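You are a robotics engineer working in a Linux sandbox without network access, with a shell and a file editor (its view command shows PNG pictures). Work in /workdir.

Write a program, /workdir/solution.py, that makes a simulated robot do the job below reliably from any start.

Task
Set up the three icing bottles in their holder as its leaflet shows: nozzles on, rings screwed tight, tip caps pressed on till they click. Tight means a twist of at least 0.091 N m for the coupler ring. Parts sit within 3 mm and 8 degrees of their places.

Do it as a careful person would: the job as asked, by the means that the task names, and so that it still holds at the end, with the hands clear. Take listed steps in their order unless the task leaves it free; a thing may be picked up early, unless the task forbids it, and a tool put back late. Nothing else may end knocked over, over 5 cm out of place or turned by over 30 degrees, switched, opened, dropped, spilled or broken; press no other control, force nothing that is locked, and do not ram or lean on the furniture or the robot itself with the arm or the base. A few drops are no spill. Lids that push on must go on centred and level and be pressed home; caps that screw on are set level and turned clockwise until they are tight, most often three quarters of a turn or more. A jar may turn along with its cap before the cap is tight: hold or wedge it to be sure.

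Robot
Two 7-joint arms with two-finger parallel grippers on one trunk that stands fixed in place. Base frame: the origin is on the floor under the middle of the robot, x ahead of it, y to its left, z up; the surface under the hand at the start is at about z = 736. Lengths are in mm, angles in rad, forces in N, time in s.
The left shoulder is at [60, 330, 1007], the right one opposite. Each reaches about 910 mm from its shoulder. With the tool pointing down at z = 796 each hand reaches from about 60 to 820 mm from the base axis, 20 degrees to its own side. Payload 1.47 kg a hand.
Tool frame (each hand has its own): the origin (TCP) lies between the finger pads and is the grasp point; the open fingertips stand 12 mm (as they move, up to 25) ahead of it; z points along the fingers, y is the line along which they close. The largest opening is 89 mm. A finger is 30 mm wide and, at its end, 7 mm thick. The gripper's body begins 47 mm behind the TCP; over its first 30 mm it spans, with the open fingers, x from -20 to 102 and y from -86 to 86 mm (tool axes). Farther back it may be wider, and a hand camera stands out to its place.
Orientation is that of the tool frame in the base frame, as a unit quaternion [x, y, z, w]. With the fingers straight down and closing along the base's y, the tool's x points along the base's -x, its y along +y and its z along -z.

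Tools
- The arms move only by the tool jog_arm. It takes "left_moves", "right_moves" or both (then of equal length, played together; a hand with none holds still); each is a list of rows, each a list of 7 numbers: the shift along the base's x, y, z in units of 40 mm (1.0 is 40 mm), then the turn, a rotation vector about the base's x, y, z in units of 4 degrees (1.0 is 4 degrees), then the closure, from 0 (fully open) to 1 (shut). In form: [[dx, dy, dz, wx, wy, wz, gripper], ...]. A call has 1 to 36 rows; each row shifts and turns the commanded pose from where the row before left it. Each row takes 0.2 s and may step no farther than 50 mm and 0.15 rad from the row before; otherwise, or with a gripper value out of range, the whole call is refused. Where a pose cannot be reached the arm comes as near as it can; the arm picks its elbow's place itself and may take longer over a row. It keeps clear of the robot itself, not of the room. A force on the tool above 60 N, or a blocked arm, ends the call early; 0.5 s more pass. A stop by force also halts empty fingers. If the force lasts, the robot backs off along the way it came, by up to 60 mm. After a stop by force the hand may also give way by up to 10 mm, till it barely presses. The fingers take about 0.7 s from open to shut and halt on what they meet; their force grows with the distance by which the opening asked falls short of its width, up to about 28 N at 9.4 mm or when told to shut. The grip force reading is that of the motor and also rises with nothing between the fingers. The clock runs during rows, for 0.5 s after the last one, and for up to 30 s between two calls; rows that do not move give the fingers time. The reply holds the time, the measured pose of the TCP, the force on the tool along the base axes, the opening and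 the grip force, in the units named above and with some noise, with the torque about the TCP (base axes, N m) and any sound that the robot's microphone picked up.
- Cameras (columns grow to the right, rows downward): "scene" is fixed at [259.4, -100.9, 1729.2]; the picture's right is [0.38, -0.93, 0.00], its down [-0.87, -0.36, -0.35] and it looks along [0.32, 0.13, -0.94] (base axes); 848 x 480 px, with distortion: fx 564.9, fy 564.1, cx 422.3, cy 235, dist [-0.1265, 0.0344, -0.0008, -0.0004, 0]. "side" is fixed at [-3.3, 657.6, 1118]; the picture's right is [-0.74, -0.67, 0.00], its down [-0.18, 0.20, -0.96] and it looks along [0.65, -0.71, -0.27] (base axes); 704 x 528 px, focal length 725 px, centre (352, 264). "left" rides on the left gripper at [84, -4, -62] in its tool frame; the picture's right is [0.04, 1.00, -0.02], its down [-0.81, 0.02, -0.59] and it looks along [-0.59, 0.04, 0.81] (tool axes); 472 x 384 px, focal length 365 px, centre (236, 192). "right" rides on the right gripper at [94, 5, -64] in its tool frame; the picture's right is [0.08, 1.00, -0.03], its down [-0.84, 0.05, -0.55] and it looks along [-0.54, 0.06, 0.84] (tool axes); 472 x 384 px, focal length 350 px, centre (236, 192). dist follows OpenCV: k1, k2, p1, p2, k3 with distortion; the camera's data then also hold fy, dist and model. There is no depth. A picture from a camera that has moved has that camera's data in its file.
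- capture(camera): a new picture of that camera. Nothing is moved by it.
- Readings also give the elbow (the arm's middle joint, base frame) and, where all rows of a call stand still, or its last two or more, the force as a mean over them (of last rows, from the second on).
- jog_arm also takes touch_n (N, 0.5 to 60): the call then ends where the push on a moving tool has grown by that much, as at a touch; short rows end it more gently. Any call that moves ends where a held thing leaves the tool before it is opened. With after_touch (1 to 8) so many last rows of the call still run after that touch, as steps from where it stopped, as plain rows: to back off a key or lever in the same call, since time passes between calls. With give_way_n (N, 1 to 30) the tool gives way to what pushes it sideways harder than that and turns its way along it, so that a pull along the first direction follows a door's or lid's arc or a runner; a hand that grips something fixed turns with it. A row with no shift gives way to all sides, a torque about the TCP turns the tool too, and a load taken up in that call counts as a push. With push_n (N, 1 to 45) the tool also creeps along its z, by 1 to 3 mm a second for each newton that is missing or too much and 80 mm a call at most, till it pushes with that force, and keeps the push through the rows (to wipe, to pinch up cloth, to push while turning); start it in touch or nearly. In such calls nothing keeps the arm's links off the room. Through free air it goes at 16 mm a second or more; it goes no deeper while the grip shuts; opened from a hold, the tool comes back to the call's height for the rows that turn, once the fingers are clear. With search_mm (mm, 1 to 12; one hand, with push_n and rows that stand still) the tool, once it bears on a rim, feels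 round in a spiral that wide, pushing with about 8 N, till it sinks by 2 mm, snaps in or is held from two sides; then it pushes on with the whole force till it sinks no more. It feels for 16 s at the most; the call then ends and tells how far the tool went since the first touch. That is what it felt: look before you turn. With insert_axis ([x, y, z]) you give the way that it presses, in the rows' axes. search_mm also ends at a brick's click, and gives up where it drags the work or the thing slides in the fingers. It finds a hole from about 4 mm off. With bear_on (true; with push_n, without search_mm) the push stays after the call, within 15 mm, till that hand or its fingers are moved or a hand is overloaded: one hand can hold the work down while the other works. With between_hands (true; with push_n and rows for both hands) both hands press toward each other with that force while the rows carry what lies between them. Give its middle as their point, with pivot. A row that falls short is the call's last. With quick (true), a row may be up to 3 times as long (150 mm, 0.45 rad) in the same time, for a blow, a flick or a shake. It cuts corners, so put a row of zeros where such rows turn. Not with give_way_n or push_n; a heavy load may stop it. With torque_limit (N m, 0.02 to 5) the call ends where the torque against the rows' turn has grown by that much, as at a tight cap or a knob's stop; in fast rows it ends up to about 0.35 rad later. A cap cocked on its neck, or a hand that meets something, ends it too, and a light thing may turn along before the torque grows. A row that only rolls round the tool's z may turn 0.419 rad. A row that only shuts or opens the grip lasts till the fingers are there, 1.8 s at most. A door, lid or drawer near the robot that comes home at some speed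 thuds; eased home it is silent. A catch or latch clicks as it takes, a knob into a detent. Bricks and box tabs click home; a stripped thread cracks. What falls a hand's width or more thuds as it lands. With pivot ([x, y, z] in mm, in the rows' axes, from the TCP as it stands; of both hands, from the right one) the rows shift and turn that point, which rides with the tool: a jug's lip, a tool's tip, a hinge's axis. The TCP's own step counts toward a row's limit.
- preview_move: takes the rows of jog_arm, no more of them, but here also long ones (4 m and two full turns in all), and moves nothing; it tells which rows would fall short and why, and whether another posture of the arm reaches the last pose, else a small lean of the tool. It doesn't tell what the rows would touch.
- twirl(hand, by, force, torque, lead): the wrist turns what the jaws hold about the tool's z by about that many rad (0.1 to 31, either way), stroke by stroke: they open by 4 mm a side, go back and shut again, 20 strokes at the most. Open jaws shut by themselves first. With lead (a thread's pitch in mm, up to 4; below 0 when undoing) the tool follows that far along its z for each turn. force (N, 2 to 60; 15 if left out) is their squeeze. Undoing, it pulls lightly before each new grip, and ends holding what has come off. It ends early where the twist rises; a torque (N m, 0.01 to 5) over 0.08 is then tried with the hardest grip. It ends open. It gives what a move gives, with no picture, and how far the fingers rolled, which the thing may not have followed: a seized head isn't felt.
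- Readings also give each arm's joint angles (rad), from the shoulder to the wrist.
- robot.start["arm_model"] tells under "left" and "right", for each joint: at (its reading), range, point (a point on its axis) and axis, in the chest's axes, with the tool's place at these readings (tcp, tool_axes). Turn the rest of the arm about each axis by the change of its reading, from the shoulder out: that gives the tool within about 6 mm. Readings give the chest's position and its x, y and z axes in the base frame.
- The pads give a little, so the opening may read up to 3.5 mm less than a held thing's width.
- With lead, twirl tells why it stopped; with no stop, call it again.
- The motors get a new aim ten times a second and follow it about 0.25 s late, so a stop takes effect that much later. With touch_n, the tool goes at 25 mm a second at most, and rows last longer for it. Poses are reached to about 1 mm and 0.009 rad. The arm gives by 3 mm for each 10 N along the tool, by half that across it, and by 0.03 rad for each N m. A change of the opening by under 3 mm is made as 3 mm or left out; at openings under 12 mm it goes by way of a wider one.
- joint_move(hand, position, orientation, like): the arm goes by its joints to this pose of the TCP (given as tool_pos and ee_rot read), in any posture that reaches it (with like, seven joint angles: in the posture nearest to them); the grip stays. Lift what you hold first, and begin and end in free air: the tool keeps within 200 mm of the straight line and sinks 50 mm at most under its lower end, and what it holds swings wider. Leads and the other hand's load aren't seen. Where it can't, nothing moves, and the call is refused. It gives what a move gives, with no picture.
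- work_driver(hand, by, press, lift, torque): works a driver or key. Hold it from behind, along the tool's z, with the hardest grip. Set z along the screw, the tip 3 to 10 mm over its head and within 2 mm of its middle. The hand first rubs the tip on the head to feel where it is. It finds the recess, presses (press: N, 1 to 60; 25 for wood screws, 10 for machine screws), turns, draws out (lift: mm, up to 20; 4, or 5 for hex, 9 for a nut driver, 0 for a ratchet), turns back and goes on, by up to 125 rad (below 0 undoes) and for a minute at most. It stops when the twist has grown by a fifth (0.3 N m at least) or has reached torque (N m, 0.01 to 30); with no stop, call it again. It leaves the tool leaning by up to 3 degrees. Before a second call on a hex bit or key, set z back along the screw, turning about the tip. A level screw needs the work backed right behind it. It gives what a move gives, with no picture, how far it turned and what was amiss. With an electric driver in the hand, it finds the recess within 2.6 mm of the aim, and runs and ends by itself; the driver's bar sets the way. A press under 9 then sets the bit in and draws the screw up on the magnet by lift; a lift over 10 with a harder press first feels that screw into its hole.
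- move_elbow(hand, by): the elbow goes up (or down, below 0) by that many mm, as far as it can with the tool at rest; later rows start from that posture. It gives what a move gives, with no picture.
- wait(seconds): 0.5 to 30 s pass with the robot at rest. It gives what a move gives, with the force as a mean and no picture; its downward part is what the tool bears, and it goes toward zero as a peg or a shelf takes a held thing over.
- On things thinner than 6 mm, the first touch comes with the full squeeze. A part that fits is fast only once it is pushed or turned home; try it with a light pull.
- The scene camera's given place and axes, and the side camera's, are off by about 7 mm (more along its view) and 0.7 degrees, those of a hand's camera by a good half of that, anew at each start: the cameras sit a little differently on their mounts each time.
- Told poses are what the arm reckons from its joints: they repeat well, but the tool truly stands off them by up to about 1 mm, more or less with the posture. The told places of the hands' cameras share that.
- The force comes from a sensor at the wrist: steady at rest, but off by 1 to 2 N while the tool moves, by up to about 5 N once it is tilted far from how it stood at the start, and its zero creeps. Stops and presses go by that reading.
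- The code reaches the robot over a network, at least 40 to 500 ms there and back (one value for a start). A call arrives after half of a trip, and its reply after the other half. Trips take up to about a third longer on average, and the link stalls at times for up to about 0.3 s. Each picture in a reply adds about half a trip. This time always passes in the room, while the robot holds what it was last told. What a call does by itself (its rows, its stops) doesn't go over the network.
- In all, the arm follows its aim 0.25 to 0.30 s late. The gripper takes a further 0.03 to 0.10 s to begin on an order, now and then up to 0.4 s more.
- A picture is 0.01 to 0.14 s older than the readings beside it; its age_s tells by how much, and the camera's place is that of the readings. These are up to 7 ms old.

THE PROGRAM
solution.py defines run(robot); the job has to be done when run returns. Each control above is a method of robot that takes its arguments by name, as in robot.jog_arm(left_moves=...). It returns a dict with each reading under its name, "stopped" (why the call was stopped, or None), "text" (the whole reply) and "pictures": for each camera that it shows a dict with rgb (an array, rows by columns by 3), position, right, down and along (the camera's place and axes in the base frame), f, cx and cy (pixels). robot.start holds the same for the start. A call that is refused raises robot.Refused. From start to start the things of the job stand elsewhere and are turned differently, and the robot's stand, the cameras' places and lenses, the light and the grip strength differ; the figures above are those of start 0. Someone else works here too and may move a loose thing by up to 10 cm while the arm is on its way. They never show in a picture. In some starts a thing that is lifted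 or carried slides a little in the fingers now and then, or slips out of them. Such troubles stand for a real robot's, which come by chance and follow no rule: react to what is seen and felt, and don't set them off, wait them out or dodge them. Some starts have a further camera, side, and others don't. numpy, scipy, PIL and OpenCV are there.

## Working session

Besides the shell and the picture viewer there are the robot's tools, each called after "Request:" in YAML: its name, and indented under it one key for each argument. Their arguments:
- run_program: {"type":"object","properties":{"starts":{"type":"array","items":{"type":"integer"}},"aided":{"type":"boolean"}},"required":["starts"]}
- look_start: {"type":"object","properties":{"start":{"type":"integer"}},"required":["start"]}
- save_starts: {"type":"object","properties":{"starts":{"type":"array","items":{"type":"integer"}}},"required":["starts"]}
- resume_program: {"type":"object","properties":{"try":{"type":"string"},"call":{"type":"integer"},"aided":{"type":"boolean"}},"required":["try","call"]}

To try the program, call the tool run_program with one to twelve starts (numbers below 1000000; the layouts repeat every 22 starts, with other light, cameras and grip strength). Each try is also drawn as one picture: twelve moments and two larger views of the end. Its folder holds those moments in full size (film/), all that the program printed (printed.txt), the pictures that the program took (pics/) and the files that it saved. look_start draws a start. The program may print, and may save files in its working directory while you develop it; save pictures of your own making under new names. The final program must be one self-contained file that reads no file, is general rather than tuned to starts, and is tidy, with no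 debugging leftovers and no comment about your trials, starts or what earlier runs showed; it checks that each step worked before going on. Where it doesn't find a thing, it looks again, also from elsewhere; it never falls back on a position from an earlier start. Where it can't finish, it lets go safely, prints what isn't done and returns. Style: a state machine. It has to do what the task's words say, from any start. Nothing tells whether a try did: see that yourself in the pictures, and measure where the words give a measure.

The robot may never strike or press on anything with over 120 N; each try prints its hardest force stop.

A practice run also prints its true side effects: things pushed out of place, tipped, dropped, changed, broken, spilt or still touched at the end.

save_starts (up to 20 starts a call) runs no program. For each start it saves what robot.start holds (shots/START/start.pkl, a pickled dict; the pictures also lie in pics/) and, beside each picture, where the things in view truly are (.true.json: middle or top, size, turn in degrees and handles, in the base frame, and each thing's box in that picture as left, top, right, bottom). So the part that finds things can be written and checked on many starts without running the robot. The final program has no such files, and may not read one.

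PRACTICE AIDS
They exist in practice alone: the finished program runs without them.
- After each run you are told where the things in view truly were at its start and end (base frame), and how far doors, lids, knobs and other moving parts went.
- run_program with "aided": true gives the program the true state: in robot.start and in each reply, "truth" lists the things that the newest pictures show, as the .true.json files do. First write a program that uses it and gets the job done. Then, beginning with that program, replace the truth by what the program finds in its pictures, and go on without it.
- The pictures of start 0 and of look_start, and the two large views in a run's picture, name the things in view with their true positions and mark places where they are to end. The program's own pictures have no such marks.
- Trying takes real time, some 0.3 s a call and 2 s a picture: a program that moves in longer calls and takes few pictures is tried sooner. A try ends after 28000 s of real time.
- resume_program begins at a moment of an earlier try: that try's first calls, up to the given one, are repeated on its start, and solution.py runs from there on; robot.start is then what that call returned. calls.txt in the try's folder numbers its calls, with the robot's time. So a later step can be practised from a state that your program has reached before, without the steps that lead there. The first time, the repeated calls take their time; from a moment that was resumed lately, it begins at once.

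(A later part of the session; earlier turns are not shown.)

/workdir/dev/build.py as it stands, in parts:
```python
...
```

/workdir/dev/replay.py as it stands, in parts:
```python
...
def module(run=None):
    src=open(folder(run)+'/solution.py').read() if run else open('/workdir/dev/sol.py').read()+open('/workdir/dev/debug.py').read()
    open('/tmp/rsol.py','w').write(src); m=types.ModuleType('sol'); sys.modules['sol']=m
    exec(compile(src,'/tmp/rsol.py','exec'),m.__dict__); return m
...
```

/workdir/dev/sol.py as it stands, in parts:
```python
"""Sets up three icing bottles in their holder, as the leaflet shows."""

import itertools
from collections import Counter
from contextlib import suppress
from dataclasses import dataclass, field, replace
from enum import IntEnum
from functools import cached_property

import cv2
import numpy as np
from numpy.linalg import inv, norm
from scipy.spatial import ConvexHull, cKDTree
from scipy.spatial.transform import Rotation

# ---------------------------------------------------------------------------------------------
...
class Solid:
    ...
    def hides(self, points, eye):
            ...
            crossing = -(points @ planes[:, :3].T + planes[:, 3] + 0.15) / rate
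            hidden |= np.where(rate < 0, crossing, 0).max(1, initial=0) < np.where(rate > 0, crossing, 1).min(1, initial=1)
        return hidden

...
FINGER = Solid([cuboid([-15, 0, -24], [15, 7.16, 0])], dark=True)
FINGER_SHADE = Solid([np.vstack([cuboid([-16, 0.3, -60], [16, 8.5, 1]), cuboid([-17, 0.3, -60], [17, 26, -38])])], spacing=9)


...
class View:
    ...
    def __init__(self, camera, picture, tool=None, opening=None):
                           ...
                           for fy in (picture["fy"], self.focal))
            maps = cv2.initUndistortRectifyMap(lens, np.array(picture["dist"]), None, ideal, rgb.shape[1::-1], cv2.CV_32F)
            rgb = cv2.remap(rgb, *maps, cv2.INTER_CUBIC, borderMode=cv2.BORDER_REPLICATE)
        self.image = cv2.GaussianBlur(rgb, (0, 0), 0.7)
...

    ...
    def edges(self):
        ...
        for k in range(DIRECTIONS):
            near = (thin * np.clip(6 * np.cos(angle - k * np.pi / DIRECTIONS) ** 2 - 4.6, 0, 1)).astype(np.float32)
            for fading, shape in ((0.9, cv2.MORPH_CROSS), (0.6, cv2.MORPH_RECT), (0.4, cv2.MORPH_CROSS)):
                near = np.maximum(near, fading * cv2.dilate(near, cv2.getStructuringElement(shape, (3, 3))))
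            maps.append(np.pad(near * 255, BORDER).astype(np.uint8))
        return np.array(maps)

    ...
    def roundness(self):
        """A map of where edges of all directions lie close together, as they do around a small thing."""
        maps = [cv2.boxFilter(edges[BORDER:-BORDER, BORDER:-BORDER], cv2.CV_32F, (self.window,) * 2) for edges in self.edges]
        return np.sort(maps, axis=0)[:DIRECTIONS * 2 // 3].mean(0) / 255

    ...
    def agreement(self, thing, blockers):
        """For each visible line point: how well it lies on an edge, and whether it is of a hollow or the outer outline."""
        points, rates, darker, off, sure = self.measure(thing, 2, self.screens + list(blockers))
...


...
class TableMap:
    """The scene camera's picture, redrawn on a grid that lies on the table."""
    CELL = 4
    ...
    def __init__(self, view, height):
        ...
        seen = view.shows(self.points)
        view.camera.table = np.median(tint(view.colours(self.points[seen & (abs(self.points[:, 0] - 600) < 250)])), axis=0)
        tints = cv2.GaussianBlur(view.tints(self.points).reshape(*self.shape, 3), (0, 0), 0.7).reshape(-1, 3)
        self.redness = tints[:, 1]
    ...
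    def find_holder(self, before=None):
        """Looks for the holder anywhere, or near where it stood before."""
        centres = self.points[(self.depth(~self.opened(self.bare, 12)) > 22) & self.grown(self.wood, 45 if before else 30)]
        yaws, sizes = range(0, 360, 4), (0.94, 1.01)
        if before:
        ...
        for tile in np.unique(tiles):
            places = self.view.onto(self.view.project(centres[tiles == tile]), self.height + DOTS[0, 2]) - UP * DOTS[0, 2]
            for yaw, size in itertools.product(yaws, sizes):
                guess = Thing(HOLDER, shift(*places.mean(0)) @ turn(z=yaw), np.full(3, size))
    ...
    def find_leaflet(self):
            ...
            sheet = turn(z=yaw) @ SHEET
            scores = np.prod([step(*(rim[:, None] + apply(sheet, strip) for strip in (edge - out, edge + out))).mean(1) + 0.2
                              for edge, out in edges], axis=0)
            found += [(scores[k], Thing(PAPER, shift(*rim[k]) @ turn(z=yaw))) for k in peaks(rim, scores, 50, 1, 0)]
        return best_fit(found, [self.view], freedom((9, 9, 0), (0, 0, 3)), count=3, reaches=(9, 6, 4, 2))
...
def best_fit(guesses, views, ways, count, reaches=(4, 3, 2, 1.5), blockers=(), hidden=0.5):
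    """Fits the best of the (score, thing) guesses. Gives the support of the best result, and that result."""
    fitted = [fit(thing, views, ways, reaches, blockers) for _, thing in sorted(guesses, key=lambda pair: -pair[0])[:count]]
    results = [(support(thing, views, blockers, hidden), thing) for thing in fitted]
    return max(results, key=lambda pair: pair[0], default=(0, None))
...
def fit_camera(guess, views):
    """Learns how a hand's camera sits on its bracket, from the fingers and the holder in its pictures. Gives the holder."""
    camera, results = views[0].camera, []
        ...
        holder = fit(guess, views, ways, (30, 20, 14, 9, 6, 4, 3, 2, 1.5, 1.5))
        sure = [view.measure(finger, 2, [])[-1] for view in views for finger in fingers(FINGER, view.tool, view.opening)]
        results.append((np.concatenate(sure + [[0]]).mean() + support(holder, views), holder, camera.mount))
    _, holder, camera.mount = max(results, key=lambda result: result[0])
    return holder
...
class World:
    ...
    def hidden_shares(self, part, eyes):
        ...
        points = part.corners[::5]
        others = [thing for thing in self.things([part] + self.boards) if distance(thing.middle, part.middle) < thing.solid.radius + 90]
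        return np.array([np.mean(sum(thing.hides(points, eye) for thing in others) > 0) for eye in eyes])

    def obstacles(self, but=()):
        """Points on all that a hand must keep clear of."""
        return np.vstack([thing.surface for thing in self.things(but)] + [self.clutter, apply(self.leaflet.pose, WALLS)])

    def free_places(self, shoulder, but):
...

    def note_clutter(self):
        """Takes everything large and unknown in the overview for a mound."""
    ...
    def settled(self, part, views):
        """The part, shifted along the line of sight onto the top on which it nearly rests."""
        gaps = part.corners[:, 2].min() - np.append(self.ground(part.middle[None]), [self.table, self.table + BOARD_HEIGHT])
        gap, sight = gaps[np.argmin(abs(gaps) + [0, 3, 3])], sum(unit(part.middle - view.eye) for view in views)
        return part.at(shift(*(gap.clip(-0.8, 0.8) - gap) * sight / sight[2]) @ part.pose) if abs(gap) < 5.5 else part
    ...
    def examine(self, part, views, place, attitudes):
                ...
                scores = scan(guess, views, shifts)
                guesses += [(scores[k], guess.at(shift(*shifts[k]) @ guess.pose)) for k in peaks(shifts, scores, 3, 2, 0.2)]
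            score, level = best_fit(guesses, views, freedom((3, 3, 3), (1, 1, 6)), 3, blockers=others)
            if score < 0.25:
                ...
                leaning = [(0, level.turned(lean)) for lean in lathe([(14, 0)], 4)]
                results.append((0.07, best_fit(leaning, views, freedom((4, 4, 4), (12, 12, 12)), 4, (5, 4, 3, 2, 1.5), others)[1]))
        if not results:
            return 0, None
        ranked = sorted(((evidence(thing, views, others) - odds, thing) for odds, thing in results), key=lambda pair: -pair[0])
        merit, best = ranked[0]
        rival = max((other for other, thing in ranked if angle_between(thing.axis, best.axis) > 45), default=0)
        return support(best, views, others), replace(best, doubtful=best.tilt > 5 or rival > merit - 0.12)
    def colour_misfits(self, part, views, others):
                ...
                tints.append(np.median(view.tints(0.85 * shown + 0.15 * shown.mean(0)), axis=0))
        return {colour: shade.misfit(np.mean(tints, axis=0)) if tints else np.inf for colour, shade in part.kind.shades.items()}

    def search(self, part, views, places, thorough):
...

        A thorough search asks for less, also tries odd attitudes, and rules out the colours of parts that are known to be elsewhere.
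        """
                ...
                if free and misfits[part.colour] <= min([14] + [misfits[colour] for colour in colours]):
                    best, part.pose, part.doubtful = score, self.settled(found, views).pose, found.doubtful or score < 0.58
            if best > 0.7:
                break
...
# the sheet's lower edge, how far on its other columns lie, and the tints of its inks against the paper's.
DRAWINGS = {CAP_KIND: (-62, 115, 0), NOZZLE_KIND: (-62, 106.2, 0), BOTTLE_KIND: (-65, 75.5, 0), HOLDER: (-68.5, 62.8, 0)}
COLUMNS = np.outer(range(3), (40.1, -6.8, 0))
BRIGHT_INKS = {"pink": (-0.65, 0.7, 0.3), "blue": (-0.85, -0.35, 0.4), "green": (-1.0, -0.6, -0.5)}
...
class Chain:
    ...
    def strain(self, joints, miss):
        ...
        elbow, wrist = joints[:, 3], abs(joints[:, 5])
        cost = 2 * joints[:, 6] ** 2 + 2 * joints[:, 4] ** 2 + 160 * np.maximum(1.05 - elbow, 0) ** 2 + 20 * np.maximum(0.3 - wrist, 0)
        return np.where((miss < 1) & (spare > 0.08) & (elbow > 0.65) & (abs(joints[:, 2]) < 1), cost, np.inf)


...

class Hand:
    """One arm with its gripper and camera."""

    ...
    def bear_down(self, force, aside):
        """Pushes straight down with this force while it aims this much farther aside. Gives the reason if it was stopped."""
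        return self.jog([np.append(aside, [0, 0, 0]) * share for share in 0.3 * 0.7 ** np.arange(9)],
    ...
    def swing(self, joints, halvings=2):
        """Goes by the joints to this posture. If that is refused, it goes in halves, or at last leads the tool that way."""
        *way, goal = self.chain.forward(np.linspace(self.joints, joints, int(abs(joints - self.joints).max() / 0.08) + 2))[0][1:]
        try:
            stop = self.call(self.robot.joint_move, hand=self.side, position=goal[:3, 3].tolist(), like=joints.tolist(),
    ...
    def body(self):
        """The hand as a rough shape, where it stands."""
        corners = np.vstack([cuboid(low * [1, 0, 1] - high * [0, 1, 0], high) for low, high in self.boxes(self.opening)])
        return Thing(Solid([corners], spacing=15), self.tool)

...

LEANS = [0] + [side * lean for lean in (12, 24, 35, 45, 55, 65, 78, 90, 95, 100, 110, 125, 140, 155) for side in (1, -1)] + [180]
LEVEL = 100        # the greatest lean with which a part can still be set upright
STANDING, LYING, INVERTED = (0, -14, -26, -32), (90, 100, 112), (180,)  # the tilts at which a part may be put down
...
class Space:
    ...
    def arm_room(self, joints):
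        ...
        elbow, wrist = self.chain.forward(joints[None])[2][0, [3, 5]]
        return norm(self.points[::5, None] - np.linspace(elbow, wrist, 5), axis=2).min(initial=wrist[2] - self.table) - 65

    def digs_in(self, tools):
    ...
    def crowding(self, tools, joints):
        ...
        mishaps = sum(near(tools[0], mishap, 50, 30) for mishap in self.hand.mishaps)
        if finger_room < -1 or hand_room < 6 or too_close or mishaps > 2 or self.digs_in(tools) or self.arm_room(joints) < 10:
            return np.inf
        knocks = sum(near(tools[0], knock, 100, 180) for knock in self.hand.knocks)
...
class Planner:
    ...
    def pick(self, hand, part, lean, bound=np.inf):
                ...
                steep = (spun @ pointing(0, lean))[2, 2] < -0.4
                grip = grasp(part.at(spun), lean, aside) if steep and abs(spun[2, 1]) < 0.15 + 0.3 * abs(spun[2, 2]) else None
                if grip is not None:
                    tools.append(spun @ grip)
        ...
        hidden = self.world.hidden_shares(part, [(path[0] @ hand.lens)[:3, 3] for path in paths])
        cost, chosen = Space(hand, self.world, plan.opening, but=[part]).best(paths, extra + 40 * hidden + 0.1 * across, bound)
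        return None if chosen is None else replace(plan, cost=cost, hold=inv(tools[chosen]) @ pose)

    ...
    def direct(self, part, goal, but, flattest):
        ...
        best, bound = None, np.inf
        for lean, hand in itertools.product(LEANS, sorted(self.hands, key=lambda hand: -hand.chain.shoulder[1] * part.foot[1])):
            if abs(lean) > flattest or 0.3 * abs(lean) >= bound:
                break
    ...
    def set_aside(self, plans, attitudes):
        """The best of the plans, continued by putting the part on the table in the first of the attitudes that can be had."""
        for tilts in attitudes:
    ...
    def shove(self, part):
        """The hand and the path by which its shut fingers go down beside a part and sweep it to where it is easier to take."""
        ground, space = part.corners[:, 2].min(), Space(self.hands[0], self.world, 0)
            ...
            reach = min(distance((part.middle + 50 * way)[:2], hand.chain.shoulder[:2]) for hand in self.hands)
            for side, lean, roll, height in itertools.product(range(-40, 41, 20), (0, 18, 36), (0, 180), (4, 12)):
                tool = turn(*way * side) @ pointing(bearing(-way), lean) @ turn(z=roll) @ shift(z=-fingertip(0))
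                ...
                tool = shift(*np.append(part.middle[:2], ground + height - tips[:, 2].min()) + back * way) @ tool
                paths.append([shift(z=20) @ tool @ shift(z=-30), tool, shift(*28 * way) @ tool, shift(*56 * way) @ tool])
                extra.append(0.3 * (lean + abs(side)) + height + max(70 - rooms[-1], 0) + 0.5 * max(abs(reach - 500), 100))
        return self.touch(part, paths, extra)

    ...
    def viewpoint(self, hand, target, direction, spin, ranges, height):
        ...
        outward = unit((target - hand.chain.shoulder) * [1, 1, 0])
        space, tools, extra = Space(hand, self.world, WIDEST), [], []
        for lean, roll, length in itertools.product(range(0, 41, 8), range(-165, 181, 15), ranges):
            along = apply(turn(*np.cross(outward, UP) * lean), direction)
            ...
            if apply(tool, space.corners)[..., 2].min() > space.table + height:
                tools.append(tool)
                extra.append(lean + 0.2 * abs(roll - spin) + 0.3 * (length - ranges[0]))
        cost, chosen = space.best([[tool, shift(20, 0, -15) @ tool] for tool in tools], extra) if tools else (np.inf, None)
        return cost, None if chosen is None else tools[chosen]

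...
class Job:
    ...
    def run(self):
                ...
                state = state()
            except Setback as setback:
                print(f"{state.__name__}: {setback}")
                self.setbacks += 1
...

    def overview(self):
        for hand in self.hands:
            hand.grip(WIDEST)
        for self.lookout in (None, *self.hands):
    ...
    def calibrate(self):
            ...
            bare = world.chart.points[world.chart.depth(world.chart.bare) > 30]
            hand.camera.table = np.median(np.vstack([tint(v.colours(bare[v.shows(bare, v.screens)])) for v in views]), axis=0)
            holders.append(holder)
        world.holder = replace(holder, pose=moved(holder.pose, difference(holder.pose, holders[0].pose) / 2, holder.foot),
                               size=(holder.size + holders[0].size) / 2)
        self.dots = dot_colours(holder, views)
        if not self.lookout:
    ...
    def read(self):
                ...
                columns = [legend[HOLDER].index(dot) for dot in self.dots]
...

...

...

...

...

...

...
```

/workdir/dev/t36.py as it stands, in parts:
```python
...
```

```bash
cd /workdir/dev; cat ed.py; cp -r src /tmp/src_before_tidy; python3 - <<'E'
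import ed
ed.sub('00','''"""Sets up three icing bottles in their holder, as the leaflet shows."""
''','''"""Sets up three icing bottles in their holder, as the leaflet shows.

Things are found by matching their shapes to the edges in the cameras' pictures. The job is a state machine:

    overview -> calibrate -> read -> search -> choose
    choose -> take -> put_on -> check -> choose        sets a bottle, nozzle, ring or cap in its place
    choose -> screw | click -> check -> choose         makes a ring or a cap fast
    choose -> take -> put_aside | nudge -> choose      turns or shifts a part that lies badly
    choose -> search | study | relocate -> choose      finds what has been moved or dropped
    choose -> inspect -> finish

A step that does not work raises a Setback, which leads to the state recover.
Poses are 4 x 4 matrices in the base frame, lengths are in mm, and angles other than the joints' are in degrees.
"""
''')
ed.sub('20','''            hidden |= np.where(rate < 0, crossing, 0).max(1, initial=0) < np.where(rate > 0, crossing, 1).min(1, initial=1)
''','''            enters = np.where(rate < 0, crossing, 0).max(1, initial=0)
            hidden |= enters < np.where(rate > 0, crossing, 1).min(1, initial=1)
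''','''cuboid([-17, 0.3, -60], [17, 26, -38])])], spacing=9)''','''cuboid([-17, 0.3, -60], [17, 26, -38])])],
                     spacing=9)''')
ed.sub('30','''            maps = cv2.initUndistortRectifyMap(lens, np.array(picture["dist"]), None, ideal, rgb.shape[1::-1], cv2.CV_32F)
''','''            distortion = np.array(picture["dist"])
            maps = cv2.initUndistortRectifyMap(lens, distortion, None, ideal, rgb.shape[1::-1], cv2.CV_32F)
''','''        maps = [cv2.boxFilter(edges[BORDER:-BORDER, BORDER:-BORDER], cv2.CV_32F, (self.window,) * 2) for edges in self.edges]
''','''        inner = self.edges[:, BORDER:-BORDER, BORDER:-BORDER]
        maps = [cv2.boxFilter(edges, cv2.CV_32F, (self.window,) * 2) for edges in inner]
''','''"""For each visible line point: how well it lies on an edge, and whether it is of a hollow or the outer outline."""''',
'''"""For each visible line point: how well it lies on an edge, and whether it is of a hollow or outermost."""''',
'''            near = (thin * np.clip(6 * np.cos(angle - k * np.pi / DIRECTIONS) ** 2 - 4.6, 0, 1)).astype(np.float32)
''','''            close = (thin * np.clip(6 * np.cos(angle - k * np.pi / DIRECTIONS) ** 2 - 4.6, 0, 1)).astype(np.float32)
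''','''near = np.maximum(near, fading * cv2.dilate(near,''','''close = np.maximum(close, fading * cv2.dilate(close,''','np.pad(near * 255','np.pad(close * 255')
ed.sub('40','''        view.camera.table = np.median(tint(view.colours(self.points[seen & (abs(self.points[:, 0] - 600) < 250)])), axis=0)
''','''        within_reach = self.points[seen & (abs(self.points[:, 0] - 600) < 250)]
        view.camera.table = np.median(tint(view.colours(within_reach)), axis=0)
''','''        centres = self.points[(self.depth(~self.opened(self.bare, 12)) > 22) & self.grown(self.wood, 45 if before else 30)]
''','''        covered = self.depth(~self.opened(self.bare, 12)) > 22
        centres = self.points[covered & self.grown(self.wood, 45 if before else 30)]
''','''            places = self.view.onto(self.view.project(centres[tiles == tile]), self.height + DOTS[0, 2]) - UP * DOTS[0, 2]
''','''            pixels = self.view.project(centres[tiles == tile])
            places = self.view.onto(pixels, self.height + DOTS[0, 2]) - UP * DOTS[0, 2]
''','''            scores = np.prod([step(*(rim[:, None] + apply(sheet, strip) for strip in (edge - out, edge + out))).mean(1) + 0.2
                              for edge, out in edges], axis=0)
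''','''            strips = [[rim[:, None] + apply(sheet, edge + side * out) for side in (-1, 1)] for edge, out in edges]
            scores = np.prod([step(*pair).mean(1) + 0.2 for pair in strips], axis=0)
''','''    fitted = [fit(thing, views, ways, reaches, blockers) for _, thing in sorted(guesses, key=lambda pair: -pair[0])[:count]]
''','''    likeliest = sorted(guesses, key=lambda pair: -pair[0])[:count]
    fitted = [fit(thing, views, ways, reaches, blockers) for _, thing in likeliest]
''','''"""Learns how a hand's camera sits on its bracket, from the fingers and the holder in its pictures. Gives the holder."""''',
'''"""Learns how a hand's camera sits, from the fingers and the holder in its pictures. Gives the holder."""''',
'''        sure = [view.measure(finger, 2, [])[-1] for view in views for finger in fingers(FINGER, view.tool, view.opening)]
''','''        sure = [view.measure(finger, 2, [])[-1]
                for view in views for finger in fingers(FINGER, view.tool, view.opening)]
''','''"""The scene camera's picture, redrawn''','''"""A picture of the whole table, redrawn''','''on a grid that lies on the table."""''','''on a grid that lies on it."""''')
ed.sub('45','''        others = [thing for thing in self.things([part] + self.boards) if distance(''','''        others = [thing for thing in self.things([part] + self.boards)
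                  if distance(''','''        return np.vstack([thing.surface for thing in self.things(but)] + [self.clutter, apply(self.leaflet.pose, WALLS)])
''','''        walls = apply(self.leaflet.pose, WALLS)
        return np.vstack([thing.surface for thing in self.things(but)] + [self.clutter, walls])
''','''        gaps = part.corners[:, 2].min() - np.append(self.ground(part.middle[None]), [self.table, self.table + BOARD_HEIGHT])
''','''        tops = np.append(self.ground(part.middle[None]), [self.table, self.table + BOARD_HEIGHT])
        gaps = part.corners[:, 2].min() - tops
''','''                guesses += [(scores[k], guess.at(shift(*shifts[k]) @ guess.pose)) for k in''','''                guesses += [(scores[k], guess.at(shift(*shifts[k]) @ guess.pose))
                            for k in''','''                results.append((0.07, best_fit(leaning, views, freedom((4, 4, 4), (12, 12, 12)), 4, (5, 4, 3, 2, 1.5), others)[1]))
''','''                ways = freedom((4, 4, 4), (12, 12, 12))
                results.append((0.07, best_fit(leaning, views, ways, 4, (5, 4, 3, 2, 1.5), others)[1]))
''','''        ranked = sorted(((evidence(thing, views, others) - odds, thing) for odds, thing in results), key=lambda pair: -pair[0])
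        merit, best = ranked[0]
        rival = max((other for other, thing in ranked if''','''        merits = [(evidence(thing, views, others) - odds, thing) for odds, thing in results]
        merit, best = max(merits, key=lambda pair: pair[0])
        rival = max((other for other, thing in merits if''','''        return {colour: shade.misfit(np.mean(tints, axis=0)) if tints else np.inf for colour,''','''        return {colour: shade.misfit(np.mean(tints, axis=0)) if tints else np.inf
                for colour,''','''A thorough search asks for less, also tries odd attitudes, and rules out the colours of parts that are known to be elsewhere.''',
'''A thorough search asks for less, tries odd attitudes too, and rules out the colours of parts found elsewhere.''',
'''                    best, part.pose, part.doubtful = score, self.settled(found, views).pose, found.doubtful or score < 0.58
''','''                    best, part.pose = score, self.settled(found, views).pose
                    part.doubtful = found.doubtful or score < 0.58
''')
ed.sub('47','''BOTTLE_KIND: (-65, 75.5, 0), HOLDER''','''BOTTLE_KIND: (-65, 75.5, 0),
            HOLDER''')
ed.sub('50','''        cost = 2 * joints[:, 6] ** 2 + 2 * joints[:, 4] ** 2 + 160 * np.maximum(1.05 - elbow, 0) ** 2 + 20 * np.maximum(0.3 - wrist, 0)
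''','''        cost = 2 * joints[:, 6] ** 2 + 2 * joints[:, 4] ** 2
        cost += 160 * np.maximum(1.05 - elbow, 0) ** 2 + 20 * np.maximum(0.3 - wrist, 0)
''')
ed.sub('55','''"""Pushes straight down with this force while it aims this much farther aside. Gives the reason if it was stopped."""''',
'''"""Pushes down with this force while it aims this much farther aside. Gives the reason if it was stopped."""''',
'''"""Goes by the joints to this posture. If that is refused, it goes in halves, or at last leads the tool that way."""
        *way, goal = self.chain.forward(np.linspace(self.joints, joints, int(abs(joints - self.joints).max() / 0.08) + 2))[0][1:]
''','''"""Goes by the joints to this posture. If that is refused, it goes in halves, or leads the tool that way."""
        postures = np.linspace(self.joints, joints, int(abs(joints - self.joints).max() / 0.08) + 2)
        *way, goal = self.chain.forward(postures[1:])[0]
''','''        corners = np.vstack([cuboid(low * [1, 0, 1] - high * [0, 1, 0], high) for low, high in self.boxes(self.opening)])
        return Thing(Solid([corners], spacing=15), self.tool)''','''        boxes = [cuboid(low * [1, 0, 1] - high * [0, 1, 0], high) for low, high in self.boxes(self.opening)]
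        return Thing(Solid([np.vstack(boxes)], spacing=15), self.tool)''','''class Hand:
''','''TROUBLES = (Setback, LookupError, ValueError)  # a picture that shows nothing of use can also fail a calculation


class Hand:
''')
ed.sub('60','''LEANS = [0] + [side * lean for lean in (12, 24, 35, 45, 55, 65, 78, 90, 95, 100, 110, 125, 140, 155) for side in (1, -1)] + [180]
''','''LEANS = [0, *np.outer((12, 24, 35, 45, 55, 65, 78, 90, 95, 100, 110, 125, 140, 155), (1, -1)).flat, 180]
''','''        return norm(self.points[::5, None] - np.linspace(elbow, wrist, 5), axis=2).min(initial=wrist[2] - self.table) - 65
''','''        gaps = norm(self.points[::5, None] - np.linspace(elbow, wrist, 5), axis=2)
        return gaps.min(initial=wrist[2] - self.table) - 65
''','''        if finger_room < -1 or hand_room < 6 or too_close or mishaps > 2 or self.digs_in(tools) or self.arm_room(joints) < 10:
''','''        cramped = finger_room < -1 or hand_room < 6 or too_close
        if cramped or mishaps > 2 or self.digs_in(tools) or self.arm_room(joints) < 10:
''','''                grip = grasp(part.at(spun), lean, aside) if steep and abs(spun[2, 1]) < 0.15 + 0.3 * abs(spun[2, 2]) else None
''','''                level = abs(spun[2, 1]) < 0.15 + 0.3 * abs(spun[2, 2])
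                grip = grasp(part.at(spun), lean, aside) if steep and level else None
''','''        cost, chosen = Space(hand, self.world, plan.opening, but=[part]).best(paths, extra + 40 * hidden + 0.1 * across, bound)
''','''        space = Space(hand, self.world, plan.opening, but=[part])
        cost, chosen = space.best(paths, extra + 40 * hidden + 0.1 * across, bound)
''','''        for lean, hand in itertools.product(LEANS, sorted(self.hands, key=lambda hand: -hand.chain.shoulder[1] * part.foot[1])):
''','''        nearer_first = sorted(self.hands, key=lambda hand: -hand.chain.shoulder[1] * part.foot[1])
        for lean, hand in itertools.product(LEANS, nearer_first):
''','''"""The best of the plans, continued by putting the part on the table in the first of the attitudes that can be had."""''',
'''"""The best of the plans, continued by putting the part on the table in the first attitude that can be had."""''',
'''"""The hand and the path by which its shut fingers go down beside a part and sweep it to where it is easier to take."""''',
'''"""The hand and the path by which its shut fingers go down beside a part and sweep it to a better place."""''',
'''                paths.append([shift(z=20) @ tool @ shift(z=-30), tool, shift(*28 * way) @ tool, shift(*56 * way) @ tool])
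                extra.append(0.3 * (lean + abs(side)) + height + max(70 - rooms[-1], 0) + 0.5 * max(abs(reach - 500), 100))
''','''                paths.append([shift(z=20) @ tool @ shift(z=-30)] + [shift(*by * way) @ tool for by in (0, 28, 56)])
                extra.append(0.3 * (lean + abs(side)) + height + unhandy)
''','''            for side, lean, roll, height in itertools''','''            unhandy = max(70 - rooms[-1], 0) + 0.5 * max(abs(reach - 500), 100)
            for side, lean, roll, height in itertools''','''        space, tools, extra = Space(hand, self.world, WIDEST), [], []
''','''        space, paths, extra = Space(hand, self.world, WIDEST), [], []
''','''                tools.append(tool)
                extra.append(lean + 0.2''','''                paths.append([tool, shift(20, 0, -15) @ tool])
                extra.append(lean + 0.2''','''        cost, chosen = space.best([[tool, shift(20, 0, -15) @ tool] for tool in tools], extra) if tools else (np.inf, None)
        return cost, None if chosen is None else tools[chosen]''','''        cost, chosen = space.best(paths, extra) if paths else (np.inf, None)
        return cost, None if chosen is None else paths[chosen][0]''')
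ed.sub('70','''            hand.camera.table = np.median(np.vstack([tint(v.colours(bare[v.shows(bare, v.screens)])) for v in views]), axis=0)
''','''            colours = np.vstack([view.colours(bare[view.shows(bare, view.screens)]) for view in views])
            hand.camera.table = np.median(tint(colours), axis=0)
''','''        world.holder = replace(holder, pose=moved(holder.pose, difference(holder.pose, holders[0].pose) / 2, holder.foot),
                               size=(holder.size + holders[0].size) / 2)
''','''        halfway = moved(holder.pose, difference(holder.pose, holders[0].pose) / 2, holder.foot)
        world.holder = Thing(HOLDER, halfway, (holder.size + holders[0].size) / 2)
''','''                self.sockets = [Socket(k, {kind: legend[kind][column] for kind in STACK}) for k, column in enumerate(columns)]
                world.parts = [Part(kind.solids[colour], None, world.holder.size, kind, colour)
                               for kind in (BOTTLE_KIND, CAP_KIND, RING_KIND, NOZZLE_KIND) for colour in sorted(legend[kind])]
''','''                self.sockets = [Socket(number, {kind: legend[kind][column] for kind in STACK})
                                for number, column in enumerate(columns)]
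                plainest_first = (BOTTLE_KIND, CAP_KIND, RING_KIND, NOZZLE_KIND)
                world.parts = [Part(kind.solids[colour], None, world.holder.size, kind, colour)
                               for kind in plainest_first for colour in sorted(legend[kind])]
''','''                    world.boards = [fit(board, views, BOARD_WAYS, (7, 5, 3, 2), world.blockers([])) for board in world.boards]
''','''                    world.fit_boards(views)
''','''# a loose ring may hang on the nozzle's flange''','''# a loose ring may hang on the nozzle''',
'''"""The sockets with plans for their parts. A part that can't reach any socket in one grip is to be put down first."""''',
'''"""The sockets with plans for their parts. A part that reaches none in one grip is to be put down first."""''',
'''        goals = [moved(hand.tool, np.array([0, 0, -depth * k / 10, 0, 0, 10 * np.sin(k * np.pi / 2)]), axis) for k in range(1, 11)]
''','''        goals = [moved(hand.tool, np.array([0, 0, -depth * k / 10, 0, 0, 10 * np.sin(k * np.pi / 2)]), axis)
                 for k in range(1, 11)]
''','''        by_flange = part.kind.flange and abs(self.plan.lean) > LEVEL
        return self.hand.closure == 1 and -4.5 < self.hand.opening - part.kind.width * self.world.scale < (7 if by_flange else 2.5)
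''','''        """Whether the fingers are shut on something as wide as the part."""
        by_flange = part.kind.flange and abs(self.plan.lean) > LEVEL
        wider = self.hand.opening - part.kind.width * self.world.scale
        return self.hand.closure == 1 and -4.5 < wider < (7 if by_flange else 2.5)
''','''            except Setback as setback:
                print(f"{state''','''            except TROUBLES as setback:
                print(f"{state''','''        except Setback as setback:
            print(f"finish''','''        except TROUBLES as setback:
            print(f"finish''','''    def overview(self):
''','''    def overview(self):
        """Finds the holder and the leaflet with the scene camera, or else with the camera of a hand."""
''','''    def put_on(self):
''','''    def put_on(self):
        """Lines the held part up over its place by sight, and lowers it by touch. A cap is pressed on at once."""
''','''    def screw(self):
''','''    def screw(self):
        """Turns the ring in quick strokes until it is snug, and then slowly until it is tight."""
''','''    def recover(self):
''','''    def recover(self):
        """Gets the hand clear after a setback, and decides how to go on with what it holds."""
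''','''    def finish(self):
''','''    def finish(self):
        """Sets down what is still held, takes the hand away and tells how far the job has got."""
''')
ed.sub('45','''    def note_clutter(self):''','''    def fit_boards(self, views):
        self.boards = [fit(board, views, BOARD_WAYS, (7, 5, 3, 2), self.blockers([])) for board in self.boards]

    def note_clutter(self):''')
E
python3 build.py; awk 'length>120{print NR": "$0}' sol.py; python3 - <<'E'
import ast,re,collections
src=open('/workdir/dev/sol.py').read(); t=ast.parse(src)
names=collections.Counter(re.findall(r'[A-Za-z_][A-Za-z_0-9]*',src))
for n in ast.walk(t):
    if isinstance(n,(ast.FunctionDef,ast.ClassDef)) and names[n.name]<2: print('unused def',n.name)
    if isinstance(n,ast.alias) and names[n.asname or n.name]<2: print('unused import',n.name)
    if isinstance(n,ast.FunctionDef):
        st={x.id for x in ast.walk(n) if isinstance(x,ast.Name) and isinstance(x.ctx,ast.Store)}|{a.arg for a in n.args.args}
        ld={x.id for x in ast.walk(n) if isinstance(x,ast.Name) and isinstance(x.ctx,ast.Load)}
        if st-ld-{'_','self'}: print('unused local',n.name,st-ld-{'_','self'})
for n in t.body:
    if isinstance(n,ast.Assign):
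        for x in ast.walk(n.targets[0]):
            if isinstance(x,ast.Name) and names[x.id]<2: print('unused const',x.id)
attrs=collections.Counter(x.attr for x in ast.walk(t) if isinstance(x,ast.Attribute) and isinstance(x.ctx,ast.Load))
for c in t.body:
    if isinstance(c,ast.ClassDef):
        for f in c.body:
            if isinstance(f,ast.FunctionDef) and not f.name.startswith('__') and not attrs[f.name]: print('unused method',f.name)
for x in ast.walk(t):
    if isinstance(x,ast.Attribute) and isinstance(x.ctx,ast.Store) and not attrs[x.attr]: print('unread attr',x.attr)
E
```

```text
import glob
def sub(prefix,*pairs):
    p=glob.glob(f'/workdir/dev/src/{prefix}*.py')[0] if prefix[0].isdigit() else prefix
    s=open(p).read()
    for a,b in zip(pairs[::2],pairs[1::2]):
        assert s.count(a)==1,(s.count(a),a)
        s=s.replace(a,b)
    open(p,'w').write(s)
```

```bash
cd /workdir/dev; timeout 300 python3 t36.py 0 4 | head -4; python3 build.py debug stress2
```

```text
0 b0/1 b0/1 b0/1 n0/0 n0/1 n0/1 r0/0 r0/0 r0/0 c0/2 c0/1 c0/2 4s
5 b0/2 b0/1 b12/13 n0/0 n0/0 n12/9 r0/3 r0/0 r12/11 c0/0 c0/0 c12/11 6s
12 b12/12 b0/1 b24/21 n24/24 n0/6 n0/0 r24/20 r0/5 r0/0 c24/19 c12/10 c0/0 11s
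17 b0/3 b0/1 b-45/48 n35/28 n0/2 n0/0 r0/8 r24/16 r0/0 c12/10 c24/17 c0/0 11s
Traceback (most recent call last):
  File "/workdir/dev/t36.py", line 10, in <module>
    print(out,f'{time.time()-t:.0f}s',flush=True)
    ~~~~~^^^^^^^^^^^^^^^^^^^^^^^^^^^^^^^^^^^^^^^^
BrokenPipeError: [Errno 32] Broken pipe
Exception ignored on flushing sys.stdout:
BrokenPipeError: [Errno 32] Broken pipe
```

Request:
run_program:
  starts: [1,6,12,13]
  aided: true

```text
start 1: the program ran to its end; ended at 8 s after 4 calls; force stops 0; side effects: none; picture: runs/024_start1/film.png
truly, at the start (base frame, mm): bottle holder middle [585.0, -81.0, 762.0], turned 161.0 degrees; pink icing bottle middle [698.0, 172.0, 804.0], turned 174.0 degrees; star nozzle middle [681.0, -423.0, 768.0], turned 115.0 degrees; blue icing bottle middle [748.0, 57.0, 804.0], turned 10.0 degrees; writing nozzle middle [680.0, -520.0, 761.0], turned -19.0 degrees; green icing bottle middle [653.0, 65.0, 804.0], turned -123.0 degrees; leaf nozzle middle [649.0, -410.0, 768.0], turned 111.0 degrees; coupler ring middle [581.0, -364.0, 760.0], turned 128.0 degrees; pink tip cap middle [512.0, -521.0, 761.0], turned 61.0 degrees; coupler ring middle [574.0, -447.0, 760.0], turned -24.0 degrees; blue tip cap middle [523.0, -440.0, 761.0], turned -45.0 degrees; coupler ring middle [556.0, -505.0, 760.0], turned 28.0 degrees; green tip cap middle [535.0, -335.0, 761.0], turned -57.0 degrees; nozzle board middle [585.0, -450.0, 749.0], turned -109.0 degrees; bottle board middle [712.0, 116.0, 749.0], turned -86.0 degrees; tea towel middle [404.0, -707.0, 765.0], its own corners [[537.0, -723.0, 746.0], [479.0, -660.0, 746.0], [265.0, -730.0, 746.0], [369.0, -715.0, 772.0]], 21% lying open
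truly, at the end (base frame, mm): bottle holder middle [585.0, -81.0, 762.0], turned 161.0 degrees; pink icing bottle middle [698.0, 172.0, 804.0], turned 174.0 degrees; star nozzle middle [681.0, -423.0, 768.0], turned 115.0 degrees; blue icing bottle middle [748.0, 57.0, 804.0], turned 10.0 degrees; writing nozzle middle [680.0, -520.0, 761.0], turned -19.0 degrees; green icing bottle middle [653.0, 65.0, 804.0], turned -123.0 degrees; leaf nozzle middle [649.0, -410.0, 768.0], turned 111.0 degrees; coupler ring middle [581.0, -364.0, 760.0], turned 128.0 degrees; pink tip cap middle [512.0, -521.0, 761.0], turned 61.0 degrees; coupler ring middle [574.0, -447.0, 760.0], turned -24.0 degrees; blue tip cap middle [523.0, -440.0, 761.0], turned -45.0 degrees; coupler ring middle [556.0, -505.0, 760.0], turned 28.0 degrees; green tip cap middle [535.0, -335.0, 761.0], turned -57.0 degrees; nozzle board middle [585.0, -450.0, 749.0], turned -109.0 degrees; tea towel middle [404.0, -707.0, 765.0], its own corners [[537.0, -723.0, 746.0], [479.0, -660.0, 746.0], [265.0, -730.0, 746.0], [369.0, -715.0, 772.0]], 21% lying open; pink t-shirt middle [626.0, 444.0, 777.0], its own corners (two of the hem, then the upper outer ends) [[704.0, 432.0, 746.0], [632.0, 439.0, 746.0], [598.0, 550.0, 746.0], [664.0, 357.0, 746.0]], the middle of its top edge [548.0, 483.0, 750.0], 20% lying open
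STRESS {'rng': Generator(PCG64) at 0x7FDB575EAF80, 'blind': True, 'at': {np.int64(2), np.int64(4), np.int64(14)}, 'n': 0}
overview: operands could not be broadcast together with shapes (21,3) (0,) 
Not done: no bottle has been set up.

start 6: the program ran to its end; ended at 8 s after 4 calls; force stops 0; side effects: none; picture: runs/024_start6/film.png
truly, at the start (base frame, mm): bottle holder middle [665.0, 162.0, 762.0], turned 22.0 degrees; blue icing bottle middle [602.0, 320.0, 803.0], turned -101.0 degrees; star nozzle middle [728.0, -70.0, 769.0], turned -69.0 degrees; pink icing bottle middle [625.0, 444.0, 803.0], turned 118.0 degrees; writing nozzle middle [630.0, -214.0, 769.0], turned -149.0 degrees; green icing bottle middle [747.0, 480.0, 803.0], turned 38.0 degrees; leaf nozzle middle [756.0, -88.0, 769.0], turned 14.0 degrees; coupler ring middle [748.0, -245.0, 761.0], turned 10.0 degrees; blue tip cap middle [652.0, -86.0, 762.0], turned -110.0 degrees; coupler ring middle [585.0, -109.0, 761.0], turned 0.0 degrees; pink tip cap middle [622.0, -42.0, 762.0], turned -1.0 degrees; coupler ring middle [657.0, -196.0, 761.0], turned 150.0 degrees; green tip cap middle [725.0, -227.0, 762.0], turned -108.0 degrees; tea towel middle [541.0, -447.0, 766.0], its own corners [[676.0, -437.0, 747.0], [606.0, -386.0, 747.0], [410.0, -496.0, 747.0], [509.0, -461.0, 773.0]], 21% lying open; bottle board middle [692.0, 406.0, 750.0], turned -87.0 degrees
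truly, at the end (base frame, mm): bottle holder middle [665.0, 162.0, 762.0], turned 22.0 degrees; blue icing bottle middle [602.0, 320.0, 803.0], turned -101.0 degrees; star nozzle middle [728.0, -70.0, 769.0], turned -69.0 degrees; pink icing bottle middle [625.0, 444.0, 803.0], turned 118.0 degrees; writing nozzle middle [630.0, -214.0, 769.0], turned -149.0 degrees; green icing bottle middle [747.0, 480.0, 803.0], turned 38.0 degrees; leaf nozzle middle [756.0, -88.0, 769.0], turned 14.0 degrees; coupler ring middle [748.0, -245.0, 761.0], turned 10.0 degrees; blue tip cap middle [652.0, -86.0, 762.0], turned -110.0 degrees; coupler ring middle [585.0, -109.0, 761.0], turned 0.0 degrees; pink tip cap middle [622.0, -42.0, 762.0], turned -1.0 degrees; coupler ring middle [657.0, -196.0, 761.0], turned 150.0 degrees; green tip cap middle [725.0, -227.0, 762.0], turned -108.0 degrees; tea towel middle [541.0, -447.0, 766.0], its own corners [[676.0, -437.0, 747.0], [606.0, -386.0, 747.0], [410.0, -496.0, 747.0], [509.0, -461.0, 773.0]], 21% lying open
STRESS {'rng': Generator(PCG64) at 0x7F62B4FEAF80, 'blind': True, 'at': {np.int64(10), np.int64(12), np.int64(6)}, 'n': 0}
overview: operands could not be broadcast together with shapes (21,3) (0,) 
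Not done: no bottle has been set up.

start 12: the program ran to its end; ended at 8 s after 4 calls; force stops 0; side effects: none; picture: runs/024_start12/film.png
truly, at the start (base frame, mm): bottle holder middle [638.0, 25.0, 758.0], turned -163.0 degrees; blue icing bottle middle [784.0, 230.0, 801.0], turned -50.0 degrees; star nozzle middle [700.0, -142.0, 757.0], turned -99.0 degrees; green icing bottle middle [703.0, 355.0, 801.0], turned 171.0 degrees; writing nozzle middle [683.0, -209.0, 765.0], turned -8.0 degrees; pink icing bottle middle [835.0, 328.0, 801.0], turned -155.0 degrees; leaf nozzle middle [563.0, -301.0, 765.0], turned 116.0 degrees; coupler ring middle [566.0, -337.0, 756.0], turned 84.0 degrees; blue tip cap middle [727.0, -362.0, 750.0], turned -51.0 degrees; coupler ring middle [719.0, -240.0, 756.0], turned 173.0 degrees; green tip cap middle [781.0, -174.0, 750.0], turned -160.0 degrees; coupler ring middle [671.0, -278.0, 756.0], turned 75.0 degrees; pink tip cap middle [731.0, -296.0, 758.0], turned 18.0 degrees; nozzle board middle [643.0, -257.0, 745.0], turned -85.0 degrees; tea towel middle [478.0, -533.0, 761.0], its own corners [[613.0, -540.0, 742.0], [550.0, -481.0, 742.0], [341.0, -566.0, 742.0], [444.0, -543.0, 768.0]], 21% lying open; bottle board middle [722.0, 296.0, 745.0], turned -111.0 degrees
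truly, at the end (base frame, mm): bottle holder middle [638.0, 25.0, 758.0], turned -163.0 degrees; blue icing bottle middle [784.0, 230.0, 801.0], turned -50.0 degrees; star nozzle middle [700.0, -142.0, 757.0], turned -99.0 degrees; green icing bottle middle [703.0, 355.0, 801.0], turned 171.0 degrees; writing nozzle middle [683.0, -209.0, 765.0], turned -8.0 degrees; pink icing bottle middle [835.0, 328.0, 801.0], turned -155.0 degrees; leaf nozzle middle [563.0, -301.0, 765.0], turned 116.0 degrees; coupler ring middle [566.0, -337.0, 756.0], turned 84.0 degrees; blue tip cap middle [727.0, -362.0, 750.0], turned -51.0 degrees; coupler ring middle [719.0, -240.0, 756.0], turned 173.0 degrees; green tip cap middle [781.0, -174.0, 750.0], turned -160.0 degrees; coupler ring middle [671.0, -278.0, 756.0], turned 75.0 degrees; pink tip cap middle [731.0, -296.0, 758.0], turned 18.0 degrees; tea towel middle [478.0, -533.0, 761.0], its own corners [[613.0, -540.0, 742.0], [550.0, -481.0, 742.0], [341.0, -566.0, 742.0], [444.0, -543.0, 768.0]], 21% lying open
STRESS {'rng': Generator(PCG64) at 0x7F44E851AEA0, 'blind': True, 'at': {np.int64(0), np.int64(1), np.int64(8)}, 'n': 0}
overview: operands could not be broadcast together with shapes (21,3) (0,) 
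Not done: no bottle has been set up.

start 13: the program ran to its end; ended at 7 s after 4 calls; force stops 0; side effects: none; picture: runs/024_start13/film.png
truly, at the start (base frame, mm): bottle holder middle [651.0, -8.0, 767.0], turned -5.0 degrees; pink icing bottle middle [768.0, 308.0, 810.0], turned 123.0 degrees; star nozzle middle [627.0, -172.0, 774.0], turned 48.0 degrees; green icing bottle middle [646.0, 187.0, 810.0], turned 49.0 degrees; writing nozzle middle [754.0, -177.0, 774.0], turned 48.0 degrees; blue icing bottle middle [663.0, 321.0, 810.0], turned -144.0 degrees; leaf nozzle middle [741.0, -347.0, 774.0], turned 118.0 degrees; coupler ring middle [677.0, -203.0, 765.0], turned 34.0 degrees; pink tip cap middle [702.0, -286.0, 767.0], turned -148.0 degrees; coupler ring middle [644.0, -248.0, 765.0], turned 41.0 degrees; green tip cap middle [758.0, -232.0, 767.0], turned 115.0 degrees; coupler ring middle [627.0, -309.0, 765.0], turned -28.0 degrees; blue tip cap middle [598.0, -238.0, 767.0], turned -168.0 degrees; tea towel middle [478.0, -550.0, 769.0], its own corners [[612.0, -560.0, 750.0], [551.0, -500.0, 750.0], [341.0, -580.0, 750.0], [444.0, -560.0, 777.0]], 21% lying open; nozzle board middle [657.0, -255.0, 753.0], turned -97.0 degrees; bottle board middle [764.0, 263.0, 753.0], turned -92.0 degrees
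truly, at the end (base frame, mm): bottle holder middle [651.0, -8.0, 767.0], turned -5.0 degrees; pink icing bottle middle [768.0, 308.0, 810.0], turned 123.0 degrees; star nozzle middle [627.0, -172.0, 774.0], turned 48.0 degrees; green icing bottle middle [646.0, 187.0, 810.0], turned 49.0 degrees; writing nozzle middle [754.0, -177.0, 774.0], turned 48.0 degrees; blue icing bottle middle [663.0, 321.0, 810.0], turned -144.0 degrees; leaf nozzle middle [741.0, -347.0, 774.0], turned 118.0 degrees; coupler ring middle [677.0, -203.0, 765.0], turned 34.0 degrees; pink tip cap middle [702.0, -286.0, 767.0], turned -148.0 degrees; coupler ring middle [644.0, -248.0, 765.0], turned 41.0 degrees; green tip cap middle [758.0, -232.0, 767.0], turned 115.0 degrees; coupler ring middle [627.0, -309.0, 765.0], turned -28.0 degrees; blue tip cap middle [598.0, -238.0, 767.0], turned -168.0 degrees; tea towel middle [478.0, -550.0, 769.0], its own corners [[612.0, -560.0, 750.0], [551.0, -500.0, 750.0], [341.0, -580.0, 750.0], [444.0, -560.0, 777.0]], 21% lying open
STRESS {'rng': Generator(PCG64) at 0x7FD8F7D12EA0, 'blind': True, 'at': {np.int64(9), np.int64(12), np.int64(4)}, 'n': 0}
overview: operands could not be broadcast together with shapes (21,3) (0,) 
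Not done: no bottle has been set up.
```

```bash
cd /workdir/dev; python3 - <<'E'
import ed
ed.sub('40','''            strips = [[rim[:, None] + apply(sheet, edge + side * out) for side in (-1, 1)] for edge, out in edges]
''','''            strips = [[rim[:, None] + apply(sheet, strip) for strip in (edge - out, edge + out)] for edge, out in edges]
''')
E
python3 build.py debug stress2; awk 'length>120' sol.py; sed -i "s#/tmp/rsol.py#/tmp/rsol.py#" replay.py; (timeout 570 python3 replay.py 022_start40 2>&1 | tail -4) & (sleep 5; timeout 560 python3 replay.py 022_start41 2>&1 | tail -4); wait
```

```text
[752 #451] INSPECT
[752 #451] FINISH
[756 #453] >>> Done: the three bottles stand in the holder with their nozzles, tight rings and clicked caps.
[756 #453] END cpu 103
[840 #487] INSPECT
[840 #487] FINISH
[844 #489] >>> Done: the three bottles stand in the holder with their nozzles, tight rings and clicked caps.
[844 #489] END cpu 154
```

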